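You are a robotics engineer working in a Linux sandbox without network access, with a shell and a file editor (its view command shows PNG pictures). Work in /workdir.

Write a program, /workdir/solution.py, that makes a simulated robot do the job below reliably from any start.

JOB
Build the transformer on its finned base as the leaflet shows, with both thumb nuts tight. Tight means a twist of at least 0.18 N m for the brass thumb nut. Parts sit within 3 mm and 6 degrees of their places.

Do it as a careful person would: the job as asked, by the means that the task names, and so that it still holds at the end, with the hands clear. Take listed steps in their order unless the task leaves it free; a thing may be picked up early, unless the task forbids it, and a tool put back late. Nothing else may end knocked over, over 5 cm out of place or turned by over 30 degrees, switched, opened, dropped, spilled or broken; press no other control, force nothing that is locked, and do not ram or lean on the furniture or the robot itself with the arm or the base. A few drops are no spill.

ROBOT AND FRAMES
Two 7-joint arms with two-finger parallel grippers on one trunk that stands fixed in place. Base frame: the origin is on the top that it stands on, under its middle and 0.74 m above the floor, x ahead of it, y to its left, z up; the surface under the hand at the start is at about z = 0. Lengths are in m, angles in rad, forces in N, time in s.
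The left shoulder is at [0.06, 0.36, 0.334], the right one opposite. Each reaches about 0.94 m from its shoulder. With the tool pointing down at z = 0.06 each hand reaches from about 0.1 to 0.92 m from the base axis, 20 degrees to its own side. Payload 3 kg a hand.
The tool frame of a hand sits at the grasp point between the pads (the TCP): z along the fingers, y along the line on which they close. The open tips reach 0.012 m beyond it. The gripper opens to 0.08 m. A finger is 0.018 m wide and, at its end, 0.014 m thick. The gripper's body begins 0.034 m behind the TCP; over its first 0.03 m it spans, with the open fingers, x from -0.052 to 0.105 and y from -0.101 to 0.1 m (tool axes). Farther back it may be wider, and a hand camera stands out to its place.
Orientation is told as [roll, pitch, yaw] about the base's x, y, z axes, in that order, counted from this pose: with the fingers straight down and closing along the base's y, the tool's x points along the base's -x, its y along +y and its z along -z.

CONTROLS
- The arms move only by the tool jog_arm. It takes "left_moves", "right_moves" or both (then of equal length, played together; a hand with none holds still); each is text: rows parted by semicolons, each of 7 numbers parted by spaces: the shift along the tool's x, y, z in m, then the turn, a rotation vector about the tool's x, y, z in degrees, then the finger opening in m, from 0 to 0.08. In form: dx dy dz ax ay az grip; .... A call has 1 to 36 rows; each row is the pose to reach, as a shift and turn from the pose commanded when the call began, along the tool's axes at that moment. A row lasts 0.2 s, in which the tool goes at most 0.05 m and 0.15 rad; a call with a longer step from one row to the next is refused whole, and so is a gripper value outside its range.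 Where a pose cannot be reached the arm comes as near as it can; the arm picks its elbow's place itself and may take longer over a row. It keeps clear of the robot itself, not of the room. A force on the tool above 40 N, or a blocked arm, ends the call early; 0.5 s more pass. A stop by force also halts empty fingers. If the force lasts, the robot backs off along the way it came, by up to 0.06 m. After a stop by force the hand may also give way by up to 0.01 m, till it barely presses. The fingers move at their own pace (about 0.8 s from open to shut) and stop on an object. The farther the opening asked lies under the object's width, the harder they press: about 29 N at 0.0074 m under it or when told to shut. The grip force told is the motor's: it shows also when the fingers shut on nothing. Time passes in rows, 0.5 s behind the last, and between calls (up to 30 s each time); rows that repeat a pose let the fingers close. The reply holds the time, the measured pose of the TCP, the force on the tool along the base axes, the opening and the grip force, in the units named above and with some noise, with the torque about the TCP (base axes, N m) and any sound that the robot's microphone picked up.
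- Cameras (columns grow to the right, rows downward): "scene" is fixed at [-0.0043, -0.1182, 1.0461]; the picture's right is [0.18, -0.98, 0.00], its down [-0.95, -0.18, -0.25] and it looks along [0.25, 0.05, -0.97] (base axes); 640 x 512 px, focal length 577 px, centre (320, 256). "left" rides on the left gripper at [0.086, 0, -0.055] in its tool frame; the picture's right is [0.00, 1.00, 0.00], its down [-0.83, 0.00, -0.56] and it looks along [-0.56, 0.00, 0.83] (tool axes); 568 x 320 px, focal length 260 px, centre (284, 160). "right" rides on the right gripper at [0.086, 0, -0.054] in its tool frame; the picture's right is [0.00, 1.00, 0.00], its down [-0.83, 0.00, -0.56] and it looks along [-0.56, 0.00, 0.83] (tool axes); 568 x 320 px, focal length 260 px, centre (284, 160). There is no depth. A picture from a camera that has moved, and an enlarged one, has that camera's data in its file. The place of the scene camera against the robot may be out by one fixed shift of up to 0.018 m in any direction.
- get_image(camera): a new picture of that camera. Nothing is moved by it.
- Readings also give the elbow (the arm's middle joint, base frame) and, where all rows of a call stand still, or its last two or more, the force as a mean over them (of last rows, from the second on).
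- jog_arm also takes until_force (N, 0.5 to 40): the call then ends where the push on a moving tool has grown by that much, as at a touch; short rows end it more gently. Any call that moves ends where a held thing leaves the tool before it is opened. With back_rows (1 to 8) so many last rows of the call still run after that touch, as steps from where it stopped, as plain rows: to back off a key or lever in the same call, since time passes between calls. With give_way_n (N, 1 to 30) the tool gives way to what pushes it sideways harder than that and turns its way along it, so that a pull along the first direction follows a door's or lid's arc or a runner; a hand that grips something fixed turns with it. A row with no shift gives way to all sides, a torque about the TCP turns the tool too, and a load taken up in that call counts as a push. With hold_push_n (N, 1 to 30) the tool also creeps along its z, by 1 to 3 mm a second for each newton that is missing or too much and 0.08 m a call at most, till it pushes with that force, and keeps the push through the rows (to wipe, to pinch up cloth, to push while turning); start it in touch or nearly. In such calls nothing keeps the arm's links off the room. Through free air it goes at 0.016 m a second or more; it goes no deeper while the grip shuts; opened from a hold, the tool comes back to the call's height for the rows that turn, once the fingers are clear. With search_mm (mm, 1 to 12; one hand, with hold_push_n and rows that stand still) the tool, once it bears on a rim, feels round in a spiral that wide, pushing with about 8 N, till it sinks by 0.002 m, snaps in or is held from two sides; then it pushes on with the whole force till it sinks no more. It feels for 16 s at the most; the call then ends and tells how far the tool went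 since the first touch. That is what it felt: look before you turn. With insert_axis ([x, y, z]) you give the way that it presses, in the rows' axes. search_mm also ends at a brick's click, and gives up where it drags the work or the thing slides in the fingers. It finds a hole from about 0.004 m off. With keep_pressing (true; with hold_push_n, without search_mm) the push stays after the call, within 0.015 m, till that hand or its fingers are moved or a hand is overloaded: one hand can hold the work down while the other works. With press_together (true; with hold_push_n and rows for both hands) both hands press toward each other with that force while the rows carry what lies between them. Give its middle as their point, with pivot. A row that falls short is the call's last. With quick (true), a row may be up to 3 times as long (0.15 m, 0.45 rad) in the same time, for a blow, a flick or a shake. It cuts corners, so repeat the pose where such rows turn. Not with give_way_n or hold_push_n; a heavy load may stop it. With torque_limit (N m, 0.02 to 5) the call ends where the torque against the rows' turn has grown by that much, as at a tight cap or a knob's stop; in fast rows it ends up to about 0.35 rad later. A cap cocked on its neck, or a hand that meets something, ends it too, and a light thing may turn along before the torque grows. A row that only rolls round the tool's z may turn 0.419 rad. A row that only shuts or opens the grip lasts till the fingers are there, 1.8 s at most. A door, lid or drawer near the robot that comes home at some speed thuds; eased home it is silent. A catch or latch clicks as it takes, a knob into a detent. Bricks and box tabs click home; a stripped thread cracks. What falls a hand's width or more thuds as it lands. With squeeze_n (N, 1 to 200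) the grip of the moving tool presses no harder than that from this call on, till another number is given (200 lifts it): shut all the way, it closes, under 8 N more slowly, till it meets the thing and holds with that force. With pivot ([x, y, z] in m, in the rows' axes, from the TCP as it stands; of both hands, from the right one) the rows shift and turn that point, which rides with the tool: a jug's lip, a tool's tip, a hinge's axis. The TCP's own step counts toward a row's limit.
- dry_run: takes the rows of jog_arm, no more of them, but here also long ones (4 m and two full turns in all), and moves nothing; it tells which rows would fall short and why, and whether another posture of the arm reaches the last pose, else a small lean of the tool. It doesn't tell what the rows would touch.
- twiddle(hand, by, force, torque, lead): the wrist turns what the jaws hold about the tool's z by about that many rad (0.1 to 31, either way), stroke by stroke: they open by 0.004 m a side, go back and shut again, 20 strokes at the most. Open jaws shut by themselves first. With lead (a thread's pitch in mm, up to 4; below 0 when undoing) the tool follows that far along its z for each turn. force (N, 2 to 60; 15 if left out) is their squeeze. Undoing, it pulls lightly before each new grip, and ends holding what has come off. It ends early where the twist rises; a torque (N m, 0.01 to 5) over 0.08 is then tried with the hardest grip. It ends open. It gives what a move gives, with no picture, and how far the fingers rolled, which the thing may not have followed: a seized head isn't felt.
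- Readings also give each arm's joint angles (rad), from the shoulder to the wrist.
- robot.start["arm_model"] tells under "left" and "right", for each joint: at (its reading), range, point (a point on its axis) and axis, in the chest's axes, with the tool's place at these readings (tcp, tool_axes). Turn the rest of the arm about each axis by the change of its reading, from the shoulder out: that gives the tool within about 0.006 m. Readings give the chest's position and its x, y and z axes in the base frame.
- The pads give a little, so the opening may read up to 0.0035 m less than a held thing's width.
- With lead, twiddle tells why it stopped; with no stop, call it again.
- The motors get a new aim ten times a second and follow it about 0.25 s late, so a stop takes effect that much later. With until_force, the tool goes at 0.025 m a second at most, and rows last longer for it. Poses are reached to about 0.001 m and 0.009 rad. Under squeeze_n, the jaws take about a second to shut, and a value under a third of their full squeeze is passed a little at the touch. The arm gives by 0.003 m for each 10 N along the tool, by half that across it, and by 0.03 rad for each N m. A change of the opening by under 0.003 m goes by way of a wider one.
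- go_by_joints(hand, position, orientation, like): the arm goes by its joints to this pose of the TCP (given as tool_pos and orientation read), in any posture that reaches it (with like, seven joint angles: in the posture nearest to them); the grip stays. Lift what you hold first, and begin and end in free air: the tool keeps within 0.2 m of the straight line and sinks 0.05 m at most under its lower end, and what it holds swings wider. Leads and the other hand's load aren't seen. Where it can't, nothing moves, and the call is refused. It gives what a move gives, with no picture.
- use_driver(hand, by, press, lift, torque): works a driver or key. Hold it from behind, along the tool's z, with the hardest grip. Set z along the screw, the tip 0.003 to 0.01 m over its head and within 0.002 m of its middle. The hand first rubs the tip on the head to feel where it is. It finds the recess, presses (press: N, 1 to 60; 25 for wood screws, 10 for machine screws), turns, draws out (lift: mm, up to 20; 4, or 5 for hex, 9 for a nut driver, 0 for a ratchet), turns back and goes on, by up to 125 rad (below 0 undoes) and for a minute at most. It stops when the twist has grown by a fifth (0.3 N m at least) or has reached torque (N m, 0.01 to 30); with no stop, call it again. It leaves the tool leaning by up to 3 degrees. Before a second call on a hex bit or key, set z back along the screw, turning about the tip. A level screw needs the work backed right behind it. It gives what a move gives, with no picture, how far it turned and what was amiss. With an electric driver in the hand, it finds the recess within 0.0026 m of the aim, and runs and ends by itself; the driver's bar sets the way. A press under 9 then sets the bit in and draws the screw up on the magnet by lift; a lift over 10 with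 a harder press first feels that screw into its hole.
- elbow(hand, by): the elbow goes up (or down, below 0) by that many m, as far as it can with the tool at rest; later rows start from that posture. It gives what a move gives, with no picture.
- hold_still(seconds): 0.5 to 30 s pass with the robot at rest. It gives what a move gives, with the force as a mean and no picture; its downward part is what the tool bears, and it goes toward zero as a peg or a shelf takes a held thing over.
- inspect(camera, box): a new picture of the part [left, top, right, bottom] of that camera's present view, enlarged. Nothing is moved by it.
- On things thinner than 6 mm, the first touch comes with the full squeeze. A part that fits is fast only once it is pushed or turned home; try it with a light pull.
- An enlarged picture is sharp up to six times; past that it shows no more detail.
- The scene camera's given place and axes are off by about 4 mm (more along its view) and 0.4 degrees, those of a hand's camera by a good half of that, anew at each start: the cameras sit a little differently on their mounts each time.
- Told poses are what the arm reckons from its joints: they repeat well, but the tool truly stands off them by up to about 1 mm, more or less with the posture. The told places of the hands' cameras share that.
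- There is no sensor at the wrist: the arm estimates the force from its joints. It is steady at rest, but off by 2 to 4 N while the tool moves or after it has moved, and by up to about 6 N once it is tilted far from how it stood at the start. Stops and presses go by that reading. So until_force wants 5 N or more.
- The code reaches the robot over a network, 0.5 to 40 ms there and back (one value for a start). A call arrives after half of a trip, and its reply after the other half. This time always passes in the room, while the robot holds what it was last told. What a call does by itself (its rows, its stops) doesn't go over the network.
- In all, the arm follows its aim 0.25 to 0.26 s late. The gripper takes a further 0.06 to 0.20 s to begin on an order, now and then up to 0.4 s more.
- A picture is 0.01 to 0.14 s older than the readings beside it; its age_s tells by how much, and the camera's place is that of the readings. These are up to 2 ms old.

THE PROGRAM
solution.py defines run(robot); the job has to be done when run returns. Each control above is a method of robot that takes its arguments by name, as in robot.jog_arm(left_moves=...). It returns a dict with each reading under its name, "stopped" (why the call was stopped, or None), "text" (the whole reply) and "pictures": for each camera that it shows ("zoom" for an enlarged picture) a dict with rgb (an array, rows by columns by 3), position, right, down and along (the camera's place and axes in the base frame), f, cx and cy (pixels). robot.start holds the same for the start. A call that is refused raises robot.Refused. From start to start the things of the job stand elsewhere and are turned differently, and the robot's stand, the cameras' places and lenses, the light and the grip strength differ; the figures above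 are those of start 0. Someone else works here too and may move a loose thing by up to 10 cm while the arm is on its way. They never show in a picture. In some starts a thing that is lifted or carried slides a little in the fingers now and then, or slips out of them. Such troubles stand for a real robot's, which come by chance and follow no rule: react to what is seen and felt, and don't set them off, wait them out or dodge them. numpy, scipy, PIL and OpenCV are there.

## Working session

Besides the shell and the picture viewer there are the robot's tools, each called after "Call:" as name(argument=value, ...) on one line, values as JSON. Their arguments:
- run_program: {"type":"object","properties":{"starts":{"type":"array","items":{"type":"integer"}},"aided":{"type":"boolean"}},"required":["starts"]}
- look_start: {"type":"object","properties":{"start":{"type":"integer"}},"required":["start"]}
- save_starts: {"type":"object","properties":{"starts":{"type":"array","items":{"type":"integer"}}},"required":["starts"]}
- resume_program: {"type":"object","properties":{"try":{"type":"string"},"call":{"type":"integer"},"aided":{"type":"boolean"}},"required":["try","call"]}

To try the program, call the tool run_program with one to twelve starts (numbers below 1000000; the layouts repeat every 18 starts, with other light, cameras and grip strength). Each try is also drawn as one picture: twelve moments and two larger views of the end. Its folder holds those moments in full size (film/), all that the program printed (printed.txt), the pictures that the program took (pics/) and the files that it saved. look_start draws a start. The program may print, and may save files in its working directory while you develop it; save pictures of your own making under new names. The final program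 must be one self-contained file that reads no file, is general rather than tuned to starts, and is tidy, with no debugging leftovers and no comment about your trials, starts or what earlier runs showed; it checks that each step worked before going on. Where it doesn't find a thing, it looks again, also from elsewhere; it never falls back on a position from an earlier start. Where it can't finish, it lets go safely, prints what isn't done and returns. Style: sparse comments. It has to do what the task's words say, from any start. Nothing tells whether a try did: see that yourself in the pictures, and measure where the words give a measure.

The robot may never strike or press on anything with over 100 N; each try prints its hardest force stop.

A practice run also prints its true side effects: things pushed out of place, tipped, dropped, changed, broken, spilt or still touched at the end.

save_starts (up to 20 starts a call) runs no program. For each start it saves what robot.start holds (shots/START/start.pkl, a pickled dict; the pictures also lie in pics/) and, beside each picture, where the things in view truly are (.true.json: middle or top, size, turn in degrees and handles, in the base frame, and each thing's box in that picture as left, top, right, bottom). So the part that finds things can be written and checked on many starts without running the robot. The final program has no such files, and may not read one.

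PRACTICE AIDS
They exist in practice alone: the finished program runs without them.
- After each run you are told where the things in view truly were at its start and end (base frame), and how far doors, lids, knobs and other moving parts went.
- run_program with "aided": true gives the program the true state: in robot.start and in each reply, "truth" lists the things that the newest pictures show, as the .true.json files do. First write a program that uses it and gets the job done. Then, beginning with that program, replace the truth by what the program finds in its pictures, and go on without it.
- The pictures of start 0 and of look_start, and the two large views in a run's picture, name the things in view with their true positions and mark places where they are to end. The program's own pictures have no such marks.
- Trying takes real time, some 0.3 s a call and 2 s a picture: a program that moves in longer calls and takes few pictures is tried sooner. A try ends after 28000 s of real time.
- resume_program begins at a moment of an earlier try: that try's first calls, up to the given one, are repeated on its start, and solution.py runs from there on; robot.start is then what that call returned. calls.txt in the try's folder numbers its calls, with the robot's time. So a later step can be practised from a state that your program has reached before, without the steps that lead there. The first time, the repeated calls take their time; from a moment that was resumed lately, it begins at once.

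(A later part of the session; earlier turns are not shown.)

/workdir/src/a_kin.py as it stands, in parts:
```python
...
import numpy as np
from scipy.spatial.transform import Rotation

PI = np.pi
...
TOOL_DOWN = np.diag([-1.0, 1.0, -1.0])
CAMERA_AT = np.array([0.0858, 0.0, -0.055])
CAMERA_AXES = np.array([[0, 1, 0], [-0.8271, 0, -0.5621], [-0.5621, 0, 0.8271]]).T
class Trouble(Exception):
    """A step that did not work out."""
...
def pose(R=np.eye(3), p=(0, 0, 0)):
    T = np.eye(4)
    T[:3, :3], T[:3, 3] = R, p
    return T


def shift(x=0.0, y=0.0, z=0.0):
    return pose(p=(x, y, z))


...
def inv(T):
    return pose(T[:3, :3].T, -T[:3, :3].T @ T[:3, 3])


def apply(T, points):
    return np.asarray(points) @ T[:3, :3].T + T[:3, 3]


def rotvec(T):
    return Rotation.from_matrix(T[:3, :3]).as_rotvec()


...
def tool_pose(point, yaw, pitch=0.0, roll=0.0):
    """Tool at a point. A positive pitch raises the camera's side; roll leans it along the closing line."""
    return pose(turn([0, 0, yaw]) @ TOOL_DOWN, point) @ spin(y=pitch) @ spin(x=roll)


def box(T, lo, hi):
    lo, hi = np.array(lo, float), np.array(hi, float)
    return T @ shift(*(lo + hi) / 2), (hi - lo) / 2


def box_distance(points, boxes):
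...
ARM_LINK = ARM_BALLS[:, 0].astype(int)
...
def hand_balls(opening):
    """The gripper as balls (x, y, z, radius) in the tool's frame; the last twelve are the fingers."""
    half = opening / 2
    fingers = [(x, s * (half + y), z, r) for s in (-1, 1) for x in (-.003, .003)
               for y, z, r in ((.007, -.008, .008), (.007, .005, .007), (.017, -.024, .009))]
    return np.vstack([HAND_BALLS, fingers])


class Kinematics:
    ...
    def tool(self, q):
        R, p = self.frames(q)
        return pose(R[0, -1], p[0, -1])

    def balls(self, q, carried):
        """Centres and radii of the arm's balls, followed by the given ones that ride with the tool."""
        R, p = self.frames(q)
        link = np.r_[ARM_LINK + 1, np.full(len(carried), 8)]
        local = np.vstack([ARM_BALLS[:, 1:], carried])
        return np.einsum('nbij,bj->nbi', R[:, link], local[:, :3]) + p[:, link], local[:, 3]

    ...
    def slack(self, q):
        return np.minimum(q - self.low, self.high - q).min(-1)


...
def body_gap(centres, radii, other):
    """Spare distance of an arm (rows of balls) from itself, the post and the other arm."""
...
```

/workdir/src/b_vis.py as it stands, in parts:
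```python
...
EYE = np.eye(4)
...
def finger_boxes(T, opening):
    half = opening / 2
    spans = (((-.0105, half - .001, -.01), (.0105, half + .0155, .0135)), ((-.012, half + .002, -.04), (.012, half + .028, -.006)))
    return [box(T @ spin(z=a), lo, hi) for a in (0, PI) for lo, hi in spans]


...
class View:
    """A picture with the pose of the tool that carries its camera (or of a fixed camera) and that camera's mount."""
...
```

View /workdir/my/a.png

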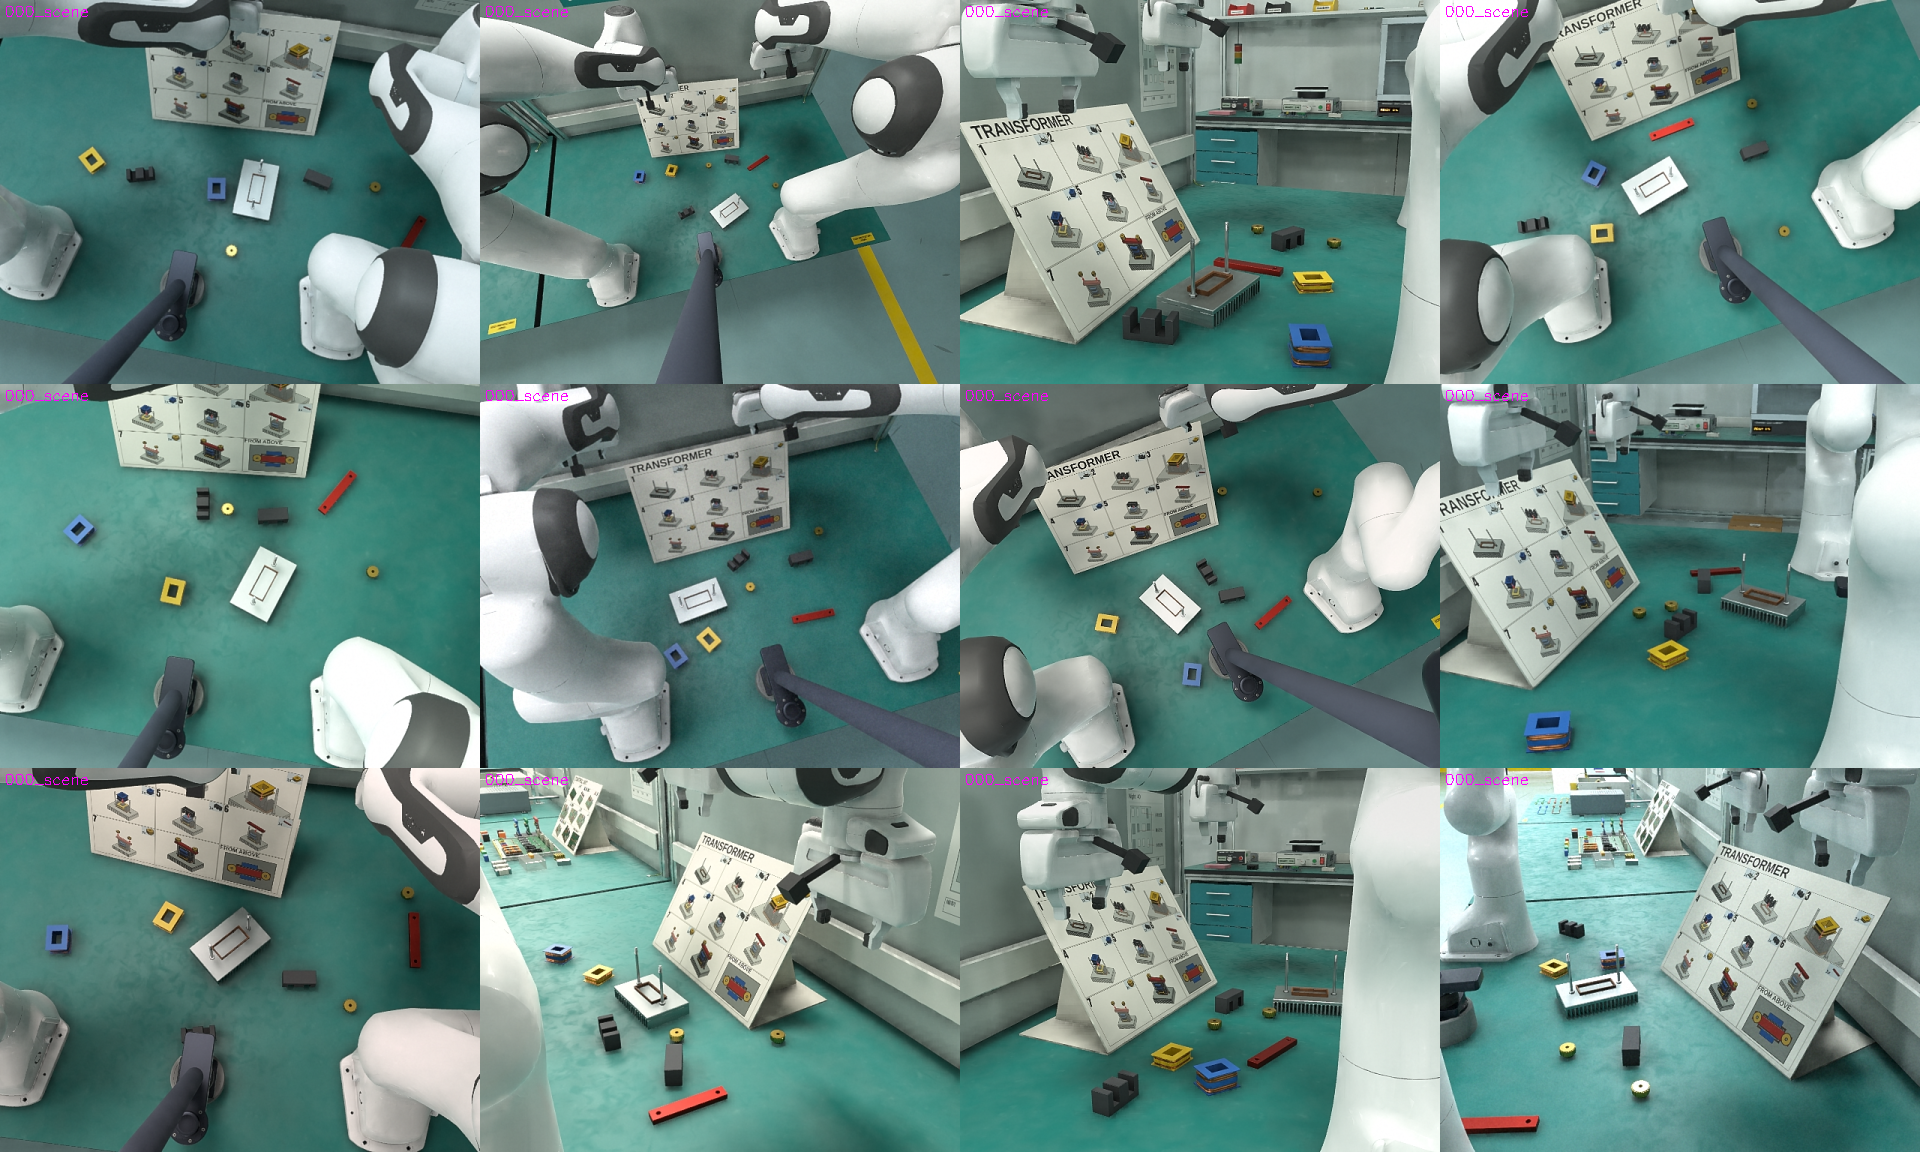

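```bash
cd /workdir; cat > my/t1.py <<'EOF'
import pickle
exec(open('src/a_kin.py').read()+open('src/b_vis.py').read())
np.set_printoptions(precision=4,suppress=True,linewidth=200)
for i in range(18):
    s=pickle.load(open(f'shots/{i}/start.pkl','rb'))
    out=[]
    for h in ('left','right'):
        T=pose(Rotation.from_euler('xyz',s[h+'_orientation']).as_matrix()@TOOL_DOWN,s[h+'_tool_pos'])
        p=s['pictures'][h]; C=pose(np.c_[p['right'],p['down'],p['along']],p['position'])
        M=inv(T)@C
        out+=[M[:3,3],M[:3,2],round(p['f'],1),p['rgb'].shape[:2],T[:3,3].round(2)]
    k=Kinematics(s,'left')
    print(i,*out,k.shoulder)
print(k.low,k.high)
k=Kinematics(s,'right');print(k.low,k.high)
for q in ([-1.5,-0.3,0,2.2,0,1.2,-0.6],[-1.3,-0.6,0,2.4,0,1.2,0],[-1.3,-0.7,0,2.5,0,1.3,0]):
    print(k.tool(q))
print(s.keys())
EOF
python3 my/t1.py
```

```text
0 [ 0.0866  0.0005 -0.0539] [-0.5618  0.0006  0.8273] 259.8 (320, 568) [0.52 0.03 0.25] [ 0.086   0.0005 -0.0559] [-0.5626  0.001   0.8267] 259.8 (320, 568) [ 0.43 -0.41  0.25] [0.0601 0.3599 0.3339]
1 [ 0.0865  0.0004 -0.0545] [-0.562  -0.0011  0.8271] 259.8 (320, 568) [0.55 0.08 0.28] [ 0.086   0.     -0.0555] [-0.5619 -0.0002  0.8272] 259.8 (320, 568) [ 0.52 -0.37  0.34] [0.0598 0.36   0.334 ]
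2 [ 0.0861  0.0008 -0.0541] [-0.5609 -0.0007  0.8279] 259.8 (320, 568) [0.53 0.31 0.28] [ 0.0854  0.0006 -0.0555] [-0.5605 -0.0019  0.8281] 259.8 (320, 568) [ 0.56 -0.13  0.34] [0.0601 0.3599 0.3342]
3 [ 0.0849 -0.0006 -0.0541] [-0.5635 -0.0022  0.8261] 259.8 (320, 568) [0.47 0.27 0.3 ] [ 0.0857 -0.0002 -0.0558] [-0.5631 -0.0027  0.8264] 259.8 (320, 568) [ 0.47 -0.11  0.26] [0.06  0.36  0.334]
4 [ 0.0863 -0.0007 -0.0541] [-0.5627  0.      0.8267] 259.8 (320, 568) [0.6  0.   0.29] [ 0.0857  0.0003 -0.0557] [-0.5628 -0.001   0.8266] 259.8 (320, 568) [ 0.43 -0.52  0.35] [0.0601 0.36   0.334 ]
5 [ 0.0847  0.0003 -0.0541] [-0.561  -0.0003  0.8278] 259.8 (320, 568) [0.55 0.15 0.3 ] [ 0.085  -0.0004 -0.0562] [-0.5614 -0.0002  0.8275] 259.8 (320, 568) [ 0.45 -0.26  0.31] [0.0602 0.36   0.3342]
6 [ 0.0859 -0.0009 -0.0539] [-0.5624 -0.0004  0.8269] 259.8 (320, 568) [0.61 0.33 0.26] [ 0.0857 -0.0003 -0.0557] [-0.5616 -0.0015  0.8275] 259.8 (320, 568) [ 0.54 -0.13  0.31] [0.06   0.36   0.3339]
7 [ 0.0863  0.0005 -0.0541] [-0.563   0.      0.8265] 259.8 (320, 568) [0.48 0.29 0.28] [ 0.0858  0.0006 -0.0558] [-0.562  -0.0006  0.8271] 259.8 (320, 568) [ 0.45 -0.17  0.32] [0.06   0.3599 0.334 ]
8 [ 0.0857  0.0011 -0.0544] [-0.5616 -0.0004  0.8274] 259.8 (320, 568) [0.44 0.43 0.35] [ 0.0857  0.0004 -0.0561] [-0.5625 -0.0008  0.8269] 259.8 (320, 568) [ 0.63 -0.05  0.33] [0.0599 0.3599 0.3339]
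9 [ 0.0865  0.0005 -0.0541] [-0.5629 -0.0007  0.8266] 259.8 (320, 568) [0.57 0.15 0.29] [ 0.0858  0.0003 -0.0559] [-0.5624 -0.0006  0.8268] 259.8 (320, 568) [ 0.53 -0.28  0.27] [0.0598 0.3601 0.3341]
10 [ 0.0864  0.0006 -0.054 ] [-0.5624 -0.0009  0.8269] 259.8 (320, 568) [0.48 0.03 0.3 ] [ 0.0858  0.0003 -0.0561] [-0.5628 -0.001   0.8266] 259.8 (320, 568) [ 0.43 -0.3   0.29] [0.0599 0.36   0.3338]
11 [ 0.0863  0.0006 -0.0539] [-0.5622  0.0007  0.827 ] 259.8 (320, 568) [0.57 0.21 0.35] [ 0.0856  0.0001 -0.0559] [-0.5626  0.001   0.8268] 259.8 (320, 568) [ 0.59 -0.29  0.26] [0.0602 0.3599 0.3341]
12 [ 0.0859 -0.0008 -0.0538] [-0.562  -0.0019  0.8271] 259.8 (320, 568) [0.52 0.14 0.35] [ 0.0859  0.     -0.056 ] [-0.5623 -0.0026  0.8269] 259.8 (320, 568) [ 0.51 -0.32  0.27] [0.06   0.3602 0.334 ]
13 [ 0.0857  0.0008 -0.0541] [-0.5621 -0.0002  0.8271] 259.8 (320, 568) [0.6  0.27 0.29] [ 0.0857  0.     -0.0558] [-0.5621 -0.0003  0.827 ] 259.8 (320, 568) [ 0.66 -0.21  0.35] [0.06   0.3598 0.3339]
14 [ 0.0845  0.0005 -0.054 ] [-0.5612 -0.0014  0.8275] 259.8 (320, 568) [0.51 0.23 0.25] [ 0.0852  0.0001 -0.0559] [-0.5615 -0.0014  0.8275] 259.8 (320, 568) [ 0.48 -0.24  0.33] [0.06  0.36  0.334]
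15 [ 0.0849  0.     -0.0541] [-0.5624  0.0011  0.8268] 259.8 (320, 568) [0.56 0.23 0.25] [ 0.0854 -0.0002 -0.0554] [-0.5626  0.0008  0.8267] 259.8 (320, 568) [ 0.63 -0.29  0.28] [0.06   0.3599 0.3339]
16 [ 0.0862 -0.0008 -0.054 ] [-0.5615  0.0008  0.8274] 259.8 (320, 568) [0.57 0.32 0.31] [ 0.0863 -0.0002 -0.0558] [-0.5622  0.0007  0.827 ] 259.8 (320, 568) [ 0.48 -0.18  0.31] [0.0596 0.36   0.3339]
17 [ 0.0848  0.0006 -0.0542] [-0.5625 -0.      0.8269] 259.8 (320, 568) [0.62 0.28 0.29] [ 0.0854 -0.0001 -0.0557] [-0.5623  0.0008  0.8269] 259.8 (320, 568) [ 0.6  -0.18  0.31] [0.0601 0.3602 0.3339]
[-2.8623 -1.7279 -2.8623  0.1047 -2.8623 -0.576  -3.6477] [2.8623 1.7279 2.8623 3.0369 2.8623 3.1241 2.0769]
[-2.8623 -1.7279 -2.8623  0.1047 -2.8623 -0.576  -3.6477] [2.8623 1.7279 2.8623 3.0369 2.8623 3.1241 2.0769]
[[-0.6216  0.7834  0.0029  0.0935]
 [ 0.7826  0.6211 -0.0415 -0.8306]
 [-0.0343 -0.0235 -0.9991  0.4109]
 [ 0.      0.      0.      1.    ]]
[[-0.2648  0.9636  0.0377  0.1668]
 [ 0.9539  0.2675 -0.136  -0.744 ]
 [-0.1411  0.     -0.99    0.4419]
 [ 0.      0.      0.      1.    ]]
[[-0.2673  0.9636  0.0111  0.1534]
 [ 0.9627  0.2675 -0.0401 -0.6959]
 [-0.0416  0.     -0.9991  0.4187]
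 [ 0.      0.      0.      1.    ]]
dict_keys(['stopped', 'text', 'time', 'left_tool_pos', 'left_orientation', 'left_force', 'left_wrist_torque', 'left_gripper_width', 'left_finger_force', 'left_joint angles', 'left_elbow', 'right_tool_pos', 'right_orientation', 'right_force', 'right_wrist_torque', 'right_gripper_width', 'right_finger_force', 'right_joint angles', 'right_elbow', 'chest position', 'chest axes', 'pictures', 'arm_model'])
```

```bash
cd /workdir; cat > src/c_mot.py <<'EOF'


# ---------------------------------------------------------------- motion

OPEN = 0.08
PARK = np.array([-1.3, -0.6, 0.0, 2.4, 0.0, 1.2, 0.0])
EASY = np.array([0.0, 0.0, 0.0, 2.1, 0.0, 1.0, -0.8])
TRAVEL_GAP, TRAVEL_HEIGHT = 0.025, 0.125
NOTHING = np.zeros((0, 4))


class Arm:
    """One arm with its gripper and camera. The cell tells it what stands in the room."""

    def __init__(self, cell, side):
        self.cell, self.side = cell, side
        self.kin = Kinematics(cell.robot.start, side)
        self.nominal_mount = pose(Rotation.from_matrix(CAMERA_AXES).as_matrix(), CAMERA_AT)
        self.mount, self.calibrated = self.nominal_mount, False
        self.grip, self.load, self.in_hand = OPEN, None, None
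        self.random = np.random.default_rng(1)
        self.read(cell.robot.start)

    @property
    def other(self):
        return next(arm for arm in self.cell.arms if arm is not self)

    def read(self, reply):
        side = self.side
        self.T = pose(Rotation.from_euler('xyz', reply[side + '_orientation']).as_matrix() @ TOOL_DOWN, reply[side + '_tool_pos'])
        self.q = np.array(reply[side + '_joint angles'])
        self.width, self.force = reply[side + '_gripper_width'], np.array(reply[side + '_force'])

    def act(self, control, **arguments):
        reply = getattr(self.cell.robot, control)(**arguments)
        for arm in self.cell.arms:
            arm.read(reply)
        return reply

    # ---- clearance

    def carried(self):
        load = NOTHING if self.load is None else self.load.shape.balls(self.in_hand)
        return np.vstack([hand_balls(self.width), load])

    def bulk(self, q=None):
        centres, radii = self.kin.balls(self.q if q is None else q, self.carried())
        return centres[0], radii

    def gaps(self, q, boxes, carried, other):
        """For rows of joint angles: the distance to the things in the room, the height, and the spare distance to the robot."""
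        centres, radii = self.kin.balls(q, carried)
        first = np.searchsorted(ARM_LINK, 2)
        outer, r = centres[:, first:], radii[first:]
        return np.c_[(box_distance(outer, boxes) - r).min(1), (outer[..., 2] - r).min(1), body_gap(centres, radii, other)]

    def postures(self, poses, boxes, other=None):
        """Clear postures at the first pose from which the arm can jog through the others, with their ease."""
        other = self.other.bulk(PARK) if other is None else other
        start = q = ease = None
        for T in poses:
            found = self.kin.postures(T)
            if q is not None and len(found):
                apart = np.abs(found[None] - q[:, None]).max(2)
                step = np.linalg.norm(T[:3, 3] - last[:3, 3]) * 4 + np.linalg.norm(rotvec(inv(last) @ T)) * 1.5
                near = apart.min(1) < .15 + step
                found, start, ease = found[apart.argmin(1)[near]], start[near], ease[near]
            if not len(found):
                return np.zeros((0, 7)), np.zeros(0)
            centres, radii = self.kin.balls(found, hand_balls(.05))
            links = slice(np.searchsorted(ARM_LINK, 2), len(ARM_LINK))
            room = np.minimum(box_distance(centres[:, links], boxes), centres[:, links, 2]) - radii[links]
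            spare = np.minimum(body_gap(centres, radii, other), room.min(1) - .02)
            here = np.minimum(np.minimum(spare / .025, self.kin.slack(found) / .3), 1)
            here[np.maximum(found[:, 3] - 2.95, .6 - found[:, 3]) > 0] = -1
            start, ease = (found, here) if q is None else (start, np.minimum(ease, here))
            q, start, ease, last = found[ease > 0], start[ease > 0], ease[ease > 0], T
            if not len(q):
                break
        return start, ease

    def posture(self, poses, other=None):
        q, ease = self.postures(poses, self.cell.obstacles(), other)
        if not len(q):
            return None
        return q[np.argmax(ease - .06 * np.linalg.norm(q - EASY, axis=1) - .06 * np.linalg.norm(q - self.q, axis=1))]

    # ---- long moves, by the joints

    def route(self, goal):
        boxes, carried, other = self.cell.obstacles(), self.carried(), self.other.bulk()

        def spare(q):
            return np.minimum(self.gaps(q, boxes, carried, other) - [TRAVEL_GAP, TRAVEL_HEIGHT, 0], 0)

        def clear(a, b):
            values = spare(np.linspace(a, b, int(np.abs(b - a).max() / .04) + 3))
            return (values >= np.minimum(values[0], values[-1]) - .002).all()

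        if clear(self.q, goal):
            return [goal]
        nodes = np.array([self.q, goal])
        for scatter in (.25, .5, .9):
            share = np.clip(self.random.uniform(-.3, 1.3, (150, 1)), 0, 1)
            new = [self.q + share * (goal - self.q) + self.random.normal(0, scatter, (150, 7))]
            for x, y, z, yaw, pitch in self.random.uniform((.2, -.2, .2, -PI, -.2), (.5, .6, .45, PI, .6), (12, 5)):
                new.append(self.kin.postures(tool_pose((x, -self.kin.mirror * y, z), yaw, pitch), 8))
            new = np.vstack(new)
            new = new[(self.kin.slack(new) > .12) & (new[:, 3] > .7)]
            nodes = np.vstack([nodes, new[(spare(new) == 0).all(1)]])
            cost = np.linalg.norm(nodes[None] - nodes[:, None], axis=2) + .4
            checked = set()
            for _ in range(250):
                length, before = dijkstra(cost, indices=1, return_predecessors=True)
                if length[0] > 1e3:
                    break
                path = [0]
                while path[-1] != 1:
                    path.append(before[path[-1]])
                for a, b in zip(path, path[1:]):
                    if (a, b) not in checked and not clear(nodes[a], nodes[b]):
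                        cost[a, b] = cost[b, a] = 1e4
                        break
                    checked.add((a, b))
                else:
                    return list(nodes[path[1:]])
        raise Trouble(f'no clear way for the {self.side} arm')

    def travel(self, goal):
        refusals = 0
        while refusals < 4:
            try:
                for node in self.route(goal):
                    begin = self.q
                    hops = int(np.ceil(np.max(np.abs(node - begin) / [.8, .8, .8, .8, 1, 1, 2]) * (1 + refusals)))
                    for q in np.linspace(begin, node, hops + 1)[1:]:
                        T = self.kin.tool(q)
                        angles = Rotation.from_matrix(T[:3, :3] @ TOOL_DOWN).as_euler('xyz')
                        self.expect_free(self.act('go_by_joints', hand=self.side, position=T[:3, 3].tolist(),
                                                  orientation=angles.tolist(), like=q.tolist()))
                return
            except self.cell.robot.Refused:
                refusals += 1
                self.jog(shift(z=.03) @ self.T)
        raise Trouble(f'the {self.side} arm finds no way')

    def park(self):
        if np.abs(self.q - PARK).max() > .3:
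            self.travel(PARK)

    def go(self, poses):
        """Goes to the first pose, in a posture that suits the others too."""
        q = self.posture(poses)
        if q is None:
            raise Trouble(f'a pose is beyond the {self.side} arm')
        self.other.park()
        self.travel(q)

    # ---- short moves, in straight lines

    def rows(self, target, pace):
        change = inv(self.T) @ target
        step = np.r_[change[:3, 3], rotvec(change)]
        count = int(np.clip(np.ceil(max(np.linalg.norm(step[:3]) / pace, np.linalg.norm(step[3:]) / .13)), 1, 35))
        step[3:] = np.degrees(step[3:])
        return '; '.join(' '.join('%.5f' % v for v in (*step * min(k / count, 1), self.grip)) for k in range(1, count + 2))

    def jog(self, target, pace=.03, **options):
        return self.act('jog_arm', **{self.side + '_moves': self.rows(target, pace)}, **options)

    def move(self, target, pace=.03):
        self.expect_free(self.jog(target, pace))
        if np.linalg.norm(self.T[:3, 3] - target[:3, 3]) > .004:
            raise Trouble(f'the {self.side} arm fell short')

    def expect_free(self, reply):
        if reply['stopped']:
            raise Trouble(f'the {self.side} arm was stopped: {reply["stopped"]}')

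    def set_grip(self, opening, **options):
        self.grip = float(np.clip(opening, 0, OPEN))
        return self.jog(self.T, **options)

    # ---- the camera

    def view(self, points=None):
        """A picture from this hand, enlarged round some points if any are given."""
        width, height, f = self.cell.lens[self.side]
        zoom = 1
        if points is not None:
            q = apply(inv(self.T @ self.mount), points)
            uv = np.clip(f * q[:, :2] / np.maximum(q[:, 2:], .01) + [width / 2, height / 2], 0, [width, height])
            zoom = np.clip(np.min([width, height] / (np.ptp(uv, axis=0) + 4)), 1, 6)
        if zoom < 1.15:
            picture = self.cell.robot.get_image(camera=self.side)['pictures'][self.side]
        else:
            half = np.array([width, height]) / zoom / 2
            middle = np.clip((uv.min(0) + uv.max(0)) / 2, half, [width, height] - half)
            corners = [int(round(v)) for v in (*(middle - half), *(middle + half))]
            picture = self.cell.robot.inspect(camera=self.side, box=corners)['pictures']['zoom']
        axes = np.c_[picture['right'], picture['down'], picture['along']] @ self.nominal_mount[:3, :3].T
        holder = pose(Rotation.from_matrix(axes).as_matrix(), self.T[:3, 3])
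        return View(picture, holder, self.mount, finger_boxes(holder, self.width))
EOF
sed -i 's/^from scipy.spatial.transform import Rotation/from scipy.sparse.csgraph import dijkstra\nfrom scipy.spatial.transform import Rotation/' src/a_kin.py
cat > my/p_survey.py <<'EOF'

import pickle
class Cell:
    def __init__(self, robot):
        self.robot=robot
        self.lens={s:(*robot.start['pictures'][s]['rgb'].shape[1::-1],robot.start['pictures'][s]['f']) for s in ('left','right')}
        self.arms=[Arm(self,s) for s in ('left','right')]
    def obstacles(self):
        return [box(EYE,(.3,-.45,0),(1,.6,.275)),box(EYE,(.68,-2,0),(2,2,2))]
def camera_over(arm,x,y,z,yaw=0,pitch=.597):
    T=tool_pose((0,0,0),yaw,pitch)
    return shift(*(np.array([x,y,z])-apply(T,CAMERA_AT)))@T
def run(robot):
    c=Cell(robot); L,R=c.arms
    L.act('jog_arm',**{a.side+'_moves':a.rows(shift(z=.1)@a.T,.03) for a in c.arms})
    log=[]
    order=sorted(c.arms,key=lambda a:a.kin.mirror*a.T[1,3])
    for a in order:
        T=camera_over(a,.28,-a.kin.mirror*.22,.48)
        q=a.posture([T],a.other.bulk())
        print(a.side,q)
        a.travel(q)
        print(a.q,a.T[:3,3],T[:3,3])
    for a in c.arms:
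        v=a.view(); log.append((a.side,v.rgb,v.f,v.centre,v.holder,a.q,a.other.q))
    sc=robot.get_image(camera='scene')
    pickle.dump(dict(log=log,scene=sc['pictures']['scene'],start={k:v for k,v in robot.start.items() if k!='pictures'}),open('log.pkl','wb'))
    for a in c.arms: a.park()
    print(L.q,R.q)
EOF
cat src/a_kin.py src/b_vis.py src/c_mot.py my/p_survey.py > solution.py
```

```text
(no output)
```

Call:
run_program(starts=[0,13], aided=true)

```text
start 0: the program ran to its end; ended at 12 s after 10 calls; force stops 0; side effects: none; picture: runs/012_start0/film.png
truly, at the start (base frame, m): transformer base middle [0.261, -0.126, 0.055], turned 179.0 degrees; ferrite core middle [0.247, 0.163, 0.016], turned 107.0 degrees; wound coil middle [0.262, 0.293, 0.009], turned -40.0 degrees; wound coil middle [0.245, -0.03, 0.014], turned -80.0 degrees; ferrite core middle [0.315, -0.271, 0.016], turned -103.0 degrees; clamp bar middle [0.217, -0.516, 0.005], turned 156.0 degrees; brass thumb nut middle [0.324, -0.415, 0.008], turned 144.0 degrees; brass thumb nut middle [0.104, -0.094, 0.008], turned 56.0 degrees; leaflet middle [0.515, -0.03, 0.133], turned -86.0 degrees
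truly, at the end (base frame, m): transformer base middle [0.261, -0.126, 0.055], turned 179.0 degrees; ferrite core middle [0.247, 0.163, 0.016], turned 107.0 degrees; wound coil middle [0.262, 0.293, 0.009], turned -40.0 degrees; wound coil middle [0.245, -0.03, 0.014], turned -80.0 degrees; ferrite core middle [0.315, -0.271, 0.016], turned -103.0 degrees; brass thumb nut middle [0.104, -0.094, 0.008], turned 56.0 degrees
right [-0.01424273 -0.47141929  0.3094926   2.35110365  0.27158228  1.82991493
  0.21190282]
[ 0.007 -0.475  0.291  2.356  0.267  1.824  0.216] [ 0.3198 -0.2201  0.3861] [ 0.3200398  -0.22        0.38627991]
left [ 0.21783417 -0.45066505  0.1108812   2.35644197  0.22323532  1.80623784
  0.29168704]
[ 0.216 -0.45   0.112  2.356  0.223  1.805  0.295] [0.3201 0.2199 0.3863] [0.3200398  0.22       0.38627991]
[-1.276 -0.6   -0.017  2.398 -0.016  1.204  0.014] [-1.274 -0.599 -0.023  2.398 -0.009  1.203  0.01 ]

start 13: the program ran to its end; ended at 14 s after 11 calls; force stops 0; side effects: none; picture: runs/012_start13/film.png
truly, at the start (base frame, m): transformer base middle [0.269, 0.035, 0.055], turned -121.0 degrees; ferrite core middle [0.185, 0.174, 0.016], turned 130.0 degrees; wound coil middle [0.325, 0.291, 0.009], turned -141.0 degrees; wound coil middle [0.309, 0.388, 0.014], turned -39.0 degrees; ferrite core middle [0.406, -0.179, 0.016], turned -65.0 degrees; clamp bar middle [0.133, -0.238, 0.005], turned -155.0 degrees; brass thumb nut middle [0.178, -0.102, 0.008], turned -78.0 degrees; brass thumb nut middle [0.385, -0.029, 0.008], turned -81.0 degrees; leaflet middle [0.561, 0.153, 0.133], turned -84.0 degrees
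truly, at the end (base frame, m): transformer base middle [0.269, 0.035, 0.055], turned -121.0 degrees; ferrite core middle [0.185, 0.174, 0.016], turned 130.0 degrees; wound coil middle [0.325, 0.291, 0.009], turned -141.0 degrees; wound coil middle [0.309, 0.388, 0.014], turned -39.0 degrees; ferrite core middle [0.406, -0.179, 0.016], turned -65.0 degrees; clamp bar middle [0.133, -0.238, 0.005], turned -155.0 degrees; brass thumb nut middle [0.178, -0.102, 0.008], turned -78.0 degrees; brass thumb nut middle [0.385, -0.029, 0.008], turned -81.0 degrees
left [ 0.21836899 -0.45043154  0.11015806  2.35628427  0.22288253  1.8061879
  0.29168704]
[ 0.202 -0.454  0.126  2.358  0.227  1.803  0.286] [0.3198 0.2196 0.3862] [0.3200398  0.22       0.38627991]
right [ 0.21659576 -0.45012304  0.11249215  2.3559077   0.22392219  1.80617175
  0.29168704]
[ 0.202 -0.454  0.124  2.358  0.225  1.805  0.288] [ 0.3202 -0.2201  0.3863] [ 0.3200398  -0.22        0.38627991]
[-1.274 -0.6   -0.021  2.398 -0.016  1.204  0.016] [-1.274 -0.597 -0.021  2.396 -0.014  1.204  0.016]
```

Call:
run_program(starts=[1,2,3,4,5,6,7,8], aided=true)

```text
start 1: the program ran to its end; ended at 12 s after 10 calls; force stops 0; side effects: none; picture: runs/013_start1/film.png
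truly, at the start (base frame, m): 
truly, at the end (base frame, m): 
right [ 0.21778892 -0.44960891  0.11096095  2.35581486  0.22319406  1.80580231
  0.29168704]
[ 0.206 -0.456  0.124  2.358  0.223  1.806  0.286] [ 0.3193 -0.2203  0.3867] [ 0.3200398  -0.22        0.38627991]
left [ 0.21778892 -0.44960891  0.11096095  2.35581486  0.22319406  1.80580231
  0.29168704]
[ 0.222 -0.456  0.108  2.361  0.223  1.798  0.295] [0.3203 0.2198 0.3864] [0.3200398  0.22       0.38627991]
[-1.272 -0.597 -0.021  2.396 -0.016  1.206  0.012] [-1.276 -0.599 -0.021  2.398 -0.014  1.201  0.007]

start 2: the program ran to its end; ended at 12 s after 10 calls; force stops 0; side effects: none; picture: runs/013_start2/film.png
truly, at the start (base frame, m): 
truly, at the end (base frame, m): 
left [ 0.21820175 -0.45052492  0.11062879  2.35710897  0.22316747  1.80542921
  0.29168704]
[ 0.192 -0.457  0.133  2.36   0.23   1.805  0.281] [0.3194 0.2203 0.386 ] [0.3200398  0.22       0.38627991]
right [ 0.21731596 -0.45037048  0.1117955   2.35692062  0.22368748  1.80542106
  0.29168704]
[ 0.22  -0.454  0.106  2.361  0.225  1.801  0.291] [ 0.3198 -0.2202  0.3859] [ 0.3200398  -0.22        0.38627991]
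[-1.272 -0.6   -0.021  2.4   -0.016  1.203  0.014] [-1.278e+00 -5.970e-01 -1.900e-02  2.396e+00 -5.000e-03  1.204e+00
  2.000e-03]

start 3: the program ran to its end; ended at 12 s after 10 calls; force stops 0; side effects: none; picture: runs/013_start3/film.png
truly, at the start (base frame, m): transformer base middle [0.205, 0.1, 0.055], turned 104.0 degrees; ferrite core middle [0.2, 0.409, 0.016], turned -96.0 degrees; wound coil middle [0.131, 0.256, 0.009], turned 167.0 degrees; wound coil middle [0.278, 0.235, 0.014], turned 46.0 degrees; ferrite core middle [0.215, -0.165, 0.016], turned -88.0 degrees; clamp bar middle [0.336, 0.015, 0.005], turned -86.0 degrees; brass thumb nut middle [0.338, -0.203, 0.008], turned -174.0 degrees; brass thumb nut middle [0.003, -0.167, 0.008], turned 66.0 degrees; leaflet middle [0.487, 0.021, 0.133], turned -84.0 degrees
truly, at the end (base frame, m): transformer base middle [0.205, 0.1, 0.055], turned 104.0 degrees; ferrite core middle [0.2, 0.409, 0.016], turned -96.0 degrees; wound coil middle [0.131, 0.256, 0.009], turned 167.0 degrees; wound coil middle [0.278, 0.235, 0.014], turned 46.0 degrees; ferrite core middle [0.215, -0.165, 0.016], turned -88.0 degrees; clamp bar middle [0.336, 0.015, 0.005], turned -86.0 degrees; brass thumb nut middle [0.338, -0.203, 0.008], turned -174.0 degrees; brass thumb nut middle [0.003, -0.167, 0.008], turned 66.0 degrees
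left [ 0.21760542 -0.45023042  0.1112406   2.35631852  0.22337978  1.80591017
  0.29168704]
[ 0.197 -0.454  0.133  2.358  0.223  1.805  0.286] [0.3201 0.22   0.3858] [0.3200398  0.22       0.38627991]
right [ 0.21760542 -0.45023042  0.1112406   2.35631852  0.22337978  1.80591017
  0.29168704]
[ 0.22  -0.454  0.106  2.358  0.225  1.803  0.293] [ 0.3203 -0.2205  0.3867] [ 0.3200398  -0.22        0.38627991]
[-1.274 -0.6   -0.019  2.398 -0.016  1.203  0.01 ] [-1.276 -0.602 -0.019  2.402 -0.016  1.199  0.014]

start 4: the program ran to its end; ended at 14 s after 11 calls; force stops 0; side effects: none; picture: runs/013_start4/film.png
truly, at the start (base frame, m): transformer base middle [0.254, -0.136, 0.055], turned 161.0 degrees; ferrite core middle [0.412, 0.022, 0.016], turned 9.0 degrees; wound coil middle [0.21, 0.054, 0.009], turned -94.0 degrees; wound coil middle [0.311, 0.28, 0.014], turned -123.0 degrees; ferrite core middle [0.408, -0.134, 0.016], turned -78.0 degrees; clamp bar middle [0.488, -0.27, 0.005], turned -31.0 degrees; brass thumb nut middle [0.318, -0.366, 0.008], turned -19.0 degrees; brass thumb nut middle [0.409, -0.034, 0.008], turned -120.0 degrees; leaflet middle [0.589, 0.024, 0.133], turned -85.0 degrees
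truly, at the end (base frame, m): transformer base middle [0.254, -0.136, 0.055], turned 161.0 degrees; ferrite core middle [0.412, 0.022, 0.016], turned 9.0 degrees; wound coil middle [0.21, 0.054, 0.009], turned -94.0 degrees; wound coil middle [0.311, 0.28, 0.014], turned -123.0 degrees; ferrite core middle [0.408, -0.134, 0.016], turned -78.0 degrees; clamp bar middle [0.488, -0.27, 0.005], turned -31.0 degrees; brass thumb nut middle [0.318, -0.366, 0.008], turned -19.0 degrees; brass thumb nut middle [0.409, -0.034, 0.008], turned -120.0 degrees
right [-0.01369523 -0.47138295  0.30886956  2.35142608  0.27131095  1.82962286
  0.21190282]
[ 0.    -0.468  0.3    2.351  0.265  1.829  0.22 ] [ 0.3198 -0.2201  0.3863] [ 0.3200398  -0.22        0.38627991]
left [ 0.21751384 -0.45054123  0.11138028  2.35657025  0.22347267  1.80596423
  0.29168704]
[ 0.215 -0.454  0.112  2.358  0.225  1.803  0.293] [0.32   0.2203 0.3865] [0.3200398  0.22       0.38627991]
[-1.276 -0.599 -0.021  2.396 -0.01   1.206  0.009] [-1.276 -0.597 -0.021  2.396 -0.009  1.203  0.003]

start 5: the program ran to its end; ended at 14 s after 11 calls; force stops 0; side effects: none; picture: runs/013_start5/film.png
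truly, at the start (base frame, m): 
truly, at the end (base frame, m): 
right [ 0.45655841 -0.45084042 -0.09490132  2.36141631  0.17444419  1.78651239
  0.37147127]
[ 0.443 -0.45  -0.084  2.361  0.176  1.787  0.368] [ 0.3199 -0.2202  0.3859] [ 0.3200398  -0.22        0.38627991]
left [ 0.21766737 -0.4507585   0.11135183  2.35726655  0.22352044  1.80547923
  0.29168704]
[ 0.222 -0.45   0.106  2.356  0.223  1.808  0.288] [0.3199 0.2202 0.3867] [0.3200398  0.22       0.38627991]
[-1.272 -0.6   -0.023  2.4   -0.012  1.199  0.01 ] [-1.278 -0.6   -0.019  2.4   -0.009  1.199  0.009]

start 6: the program ran to its end; ended at 13 s after 10 calls; force stops 0; side effects: none; picture: runs/013_start6/film.png
truly, at the start (base frame, m): transformer base middle [0.259, 0.139, 0.055], turned -84.0 degrees; ferrite core middle [0.349, -0.004, 0.016], turned 116.0 degrees; wound coil middle [0.148, 0.137, 0.009], turned 117.0 degrees; wound coil middle [0.126, 0.231, 0.014], turned -68.0 degrees; ferrite core middle [0.307, -0.179, 0.016], turned -90.0 degrees; clamp bar middle [0.137, -0.158, 0.005], turned 87.0 degrees; brass thumb nut middle [0.262, -0.013, 0.008], turned 81.0 degrees; brass thumb nut middle [0.379, -0.263, 0.008], turned 130.0 degrees; leaflet middle [0.508, 0.027, 0.133], turned -89.0 degrees
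truly, at the end (base frame, m): transformer base middle [0.259, 0.139, 0.055], turned -84.0 degrees; ferrite core middle [0.349, -0.004, 0.016], turned 116.0 degrees; wound coil middle [0.148, 0.137, 0.009], turned 117.0 degrees; wound coil middle [0.126, 0.231, 0.014], turned -68.0 degrees; ferrite core middle [0.307, -0.179, 0.016], turned -90.0 degrees; clamp bar middle [0.137, -0.158, 0.005], turned 87.0 degrees; brass thumb nut middle [0.262, -0.013, 0.008], turned 81.0 degrees; brass thumb nut middle [0.379, -0.263, 0.008], turned 130.0 degrees
left [ 0.21748281 -0.45027709  0.11132475  2.35609614  0.22340239  1.80617969
  0.29168704]
[ 0.19  -0.457  0.136  2.36   0.227  1.803  0.288] [0.3198 0.22   0.3863] [0.3200398  0.22       0.38627991]
right [ 0.21748281 -0.45027709  0.11132475  2.35609614  0.22340239  1.80617969
  0.29168704]
[ 0.218 -0.454  0.112  2.36   0.222  1.801  0.297] [ 0.32   -0.2204  0.386 ] [ 0.3200398  -0.22        0.38627991]
[-1.272 -0.6   -0.024  2.4   -0.01   1.201  0.012] [-1.278 -0.6   -0.019  2.402 -0.009  1.199  0.007]

start 7: the program ran to its end; ended at 14 s after 11 calls; force stops 0; side effects: none; picture: runs/013_start7/film.png
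truly, at the start (base frame, m): transformer base middle [0.192, 0.068, 0.055], turned -160.0 degrees; ferrite core middle [0.227, -0.058, 0.016], turned 4.0 degrees; wound coil middle [0.222, 0.236, 0.009], turned 144.0 degrees; wound coil middle [0.006, 0.099, 0.014], turned -123.0 degrees; ferrite core middle [0.141, -0.087, 0.016], turned -106.0 degrees; clamp bar middle [0.051, -0.164, 0.005], turned 103.0 degrees; brass thumb nut middle [0.425, -0.212, 0.008], turned -67.0 degrees; brass thumb nut middle [0.297, -0.455, 0.008], turned -110.0 degrees; leaflet middle [0.46, 0.043, 0.133], turned -97.0 degrees
truly, at the end (base frame, m): transformer base middle [0.192, 0.068, 0.055], turned -160.0 degrees; ferrite core middle [0.227, -0.058, 0.016], turned 4.0 degrees; wound coil middle [0.222, 0.236, 0.009], turned 144.0 degrees; wound coil middle [0.006, 0.099, 0.014], turned -123.0 degrees; ferrite core middle [0.141, -0.087, 0.016], turned -106.0 degrees; clamp bar middle [0.051, -0.164, 0.005], turned 103.0 degrees; brass thumb nut middle [0.425, -0.212, 0.008], turned -67.0 degrees; brass thumb nut middle [0.297, -0.455, 0.008], turned -110.0 degrees
left [ 0.21804859 -0.45030763  0.11065712  2.35641263  0.22311983  1.80591425
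  0.29168704]
[ 0.209 -0.457  0.117  2.361  0.227  1.799  0.291] [0.3197 0.2201 0.3857] [0.3200398  0.22       0.38627991]
right [ 0.88713115 -0.50911091 -0.46175814  2.36558245  0.07388955  1.76330647
  0.53103972]
[ 0.862 -0.508 -0.442  2.368  0.079  1.758  0.522] [ 0.3201 -0.2201  0.3859] [ 0.3200398  -0.22        0.38627991]
[-1.272 -0.6   -0.023  2.4   -0.01   1.199  0.012] [-1.272 -0.602 -0.024  2.402 -0.012  1.199  0.009]

start 8: the program ran to its end; ended at 14 s after 11 calls; force stops 0; side effects: none; picture: runs/013_start8/film.png
truly, at the start (base frame, m): transformer base middle [0.336, 0.168, 0.055], turned 125.0 degrees; ferrite core middle [0.342, 0.478, 0.016], turned -122.0 degrees; wound coil middle [0.375, 0.326, 0.009], turned 18.0 degrees; wound coil middle [0.256, 0.353, 0.014], turned 36.0 degrees; ferrite core middle [0.294, -0.023, 0.016], turned -105.0 degrees; clamp bar middle [0.184, 0.017, 0.005], turned 84.0 degrees; brass thumb nut middle [0.358, -0.163, 0.008], turned 101.0 degrees; brass thumb nut middle [0.329, 0.046, 0.008], turned 159.0 degrees; leaflet middle [0.555, 0.213, 0.133], turned -87.0 degrees
truly, at the end (base frame, m): transformer base middle [0.336, 0.168, 0.055], turned 125.0 degrees; ferrite core middle [0.342, 0.478, 0.016], turned -122.0 degrees; wound coil middle [0.375, 0.326, 0.009], turned 18.0 degrees; wound coil middle [0.256, 0.353, 0.014], turned 36.0 degrees; ferrite core middle [0.294, -0.023, 0.016], turned -105.0 degrees; clamp bar middle [0.184, 0.017, 0.005], turned 84.0 degrees; brass thumb nut middle [0.358, -0.163, 0.008], turned 101.0 degrees; brass thumb nut middle [0.329, 0.046, 0.008], turned 159.0 degrees
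left [-0.01345385 -0.47081834  0.30833488  2.35080248  0.27089006  1.8297463
  0.21190282]
[-0.026 -0.473  0.321  2.351  0.272  1.833  0.213] [0.3197 0.2197 0.3864] [0.3200398  0.22       0.38627991]
right [ 0.2171307  -0.44988923  0.11176896  2.35575019  0.22356942  1.80612171
  0.29168704]
[ 0.215 -0.456  0.113  2.36   0.223  1.803  0.291] [ 0.3195 -0.2206  0.3862] [ 0.3200398  -0.22        0.38627991]
[-1.272 -0.6   -0.023  2.4   -0.014  1.203  0.01 ] [-1.276 -0.599 -0.021  2.4   -0.014  1.201  0.01 ]
```

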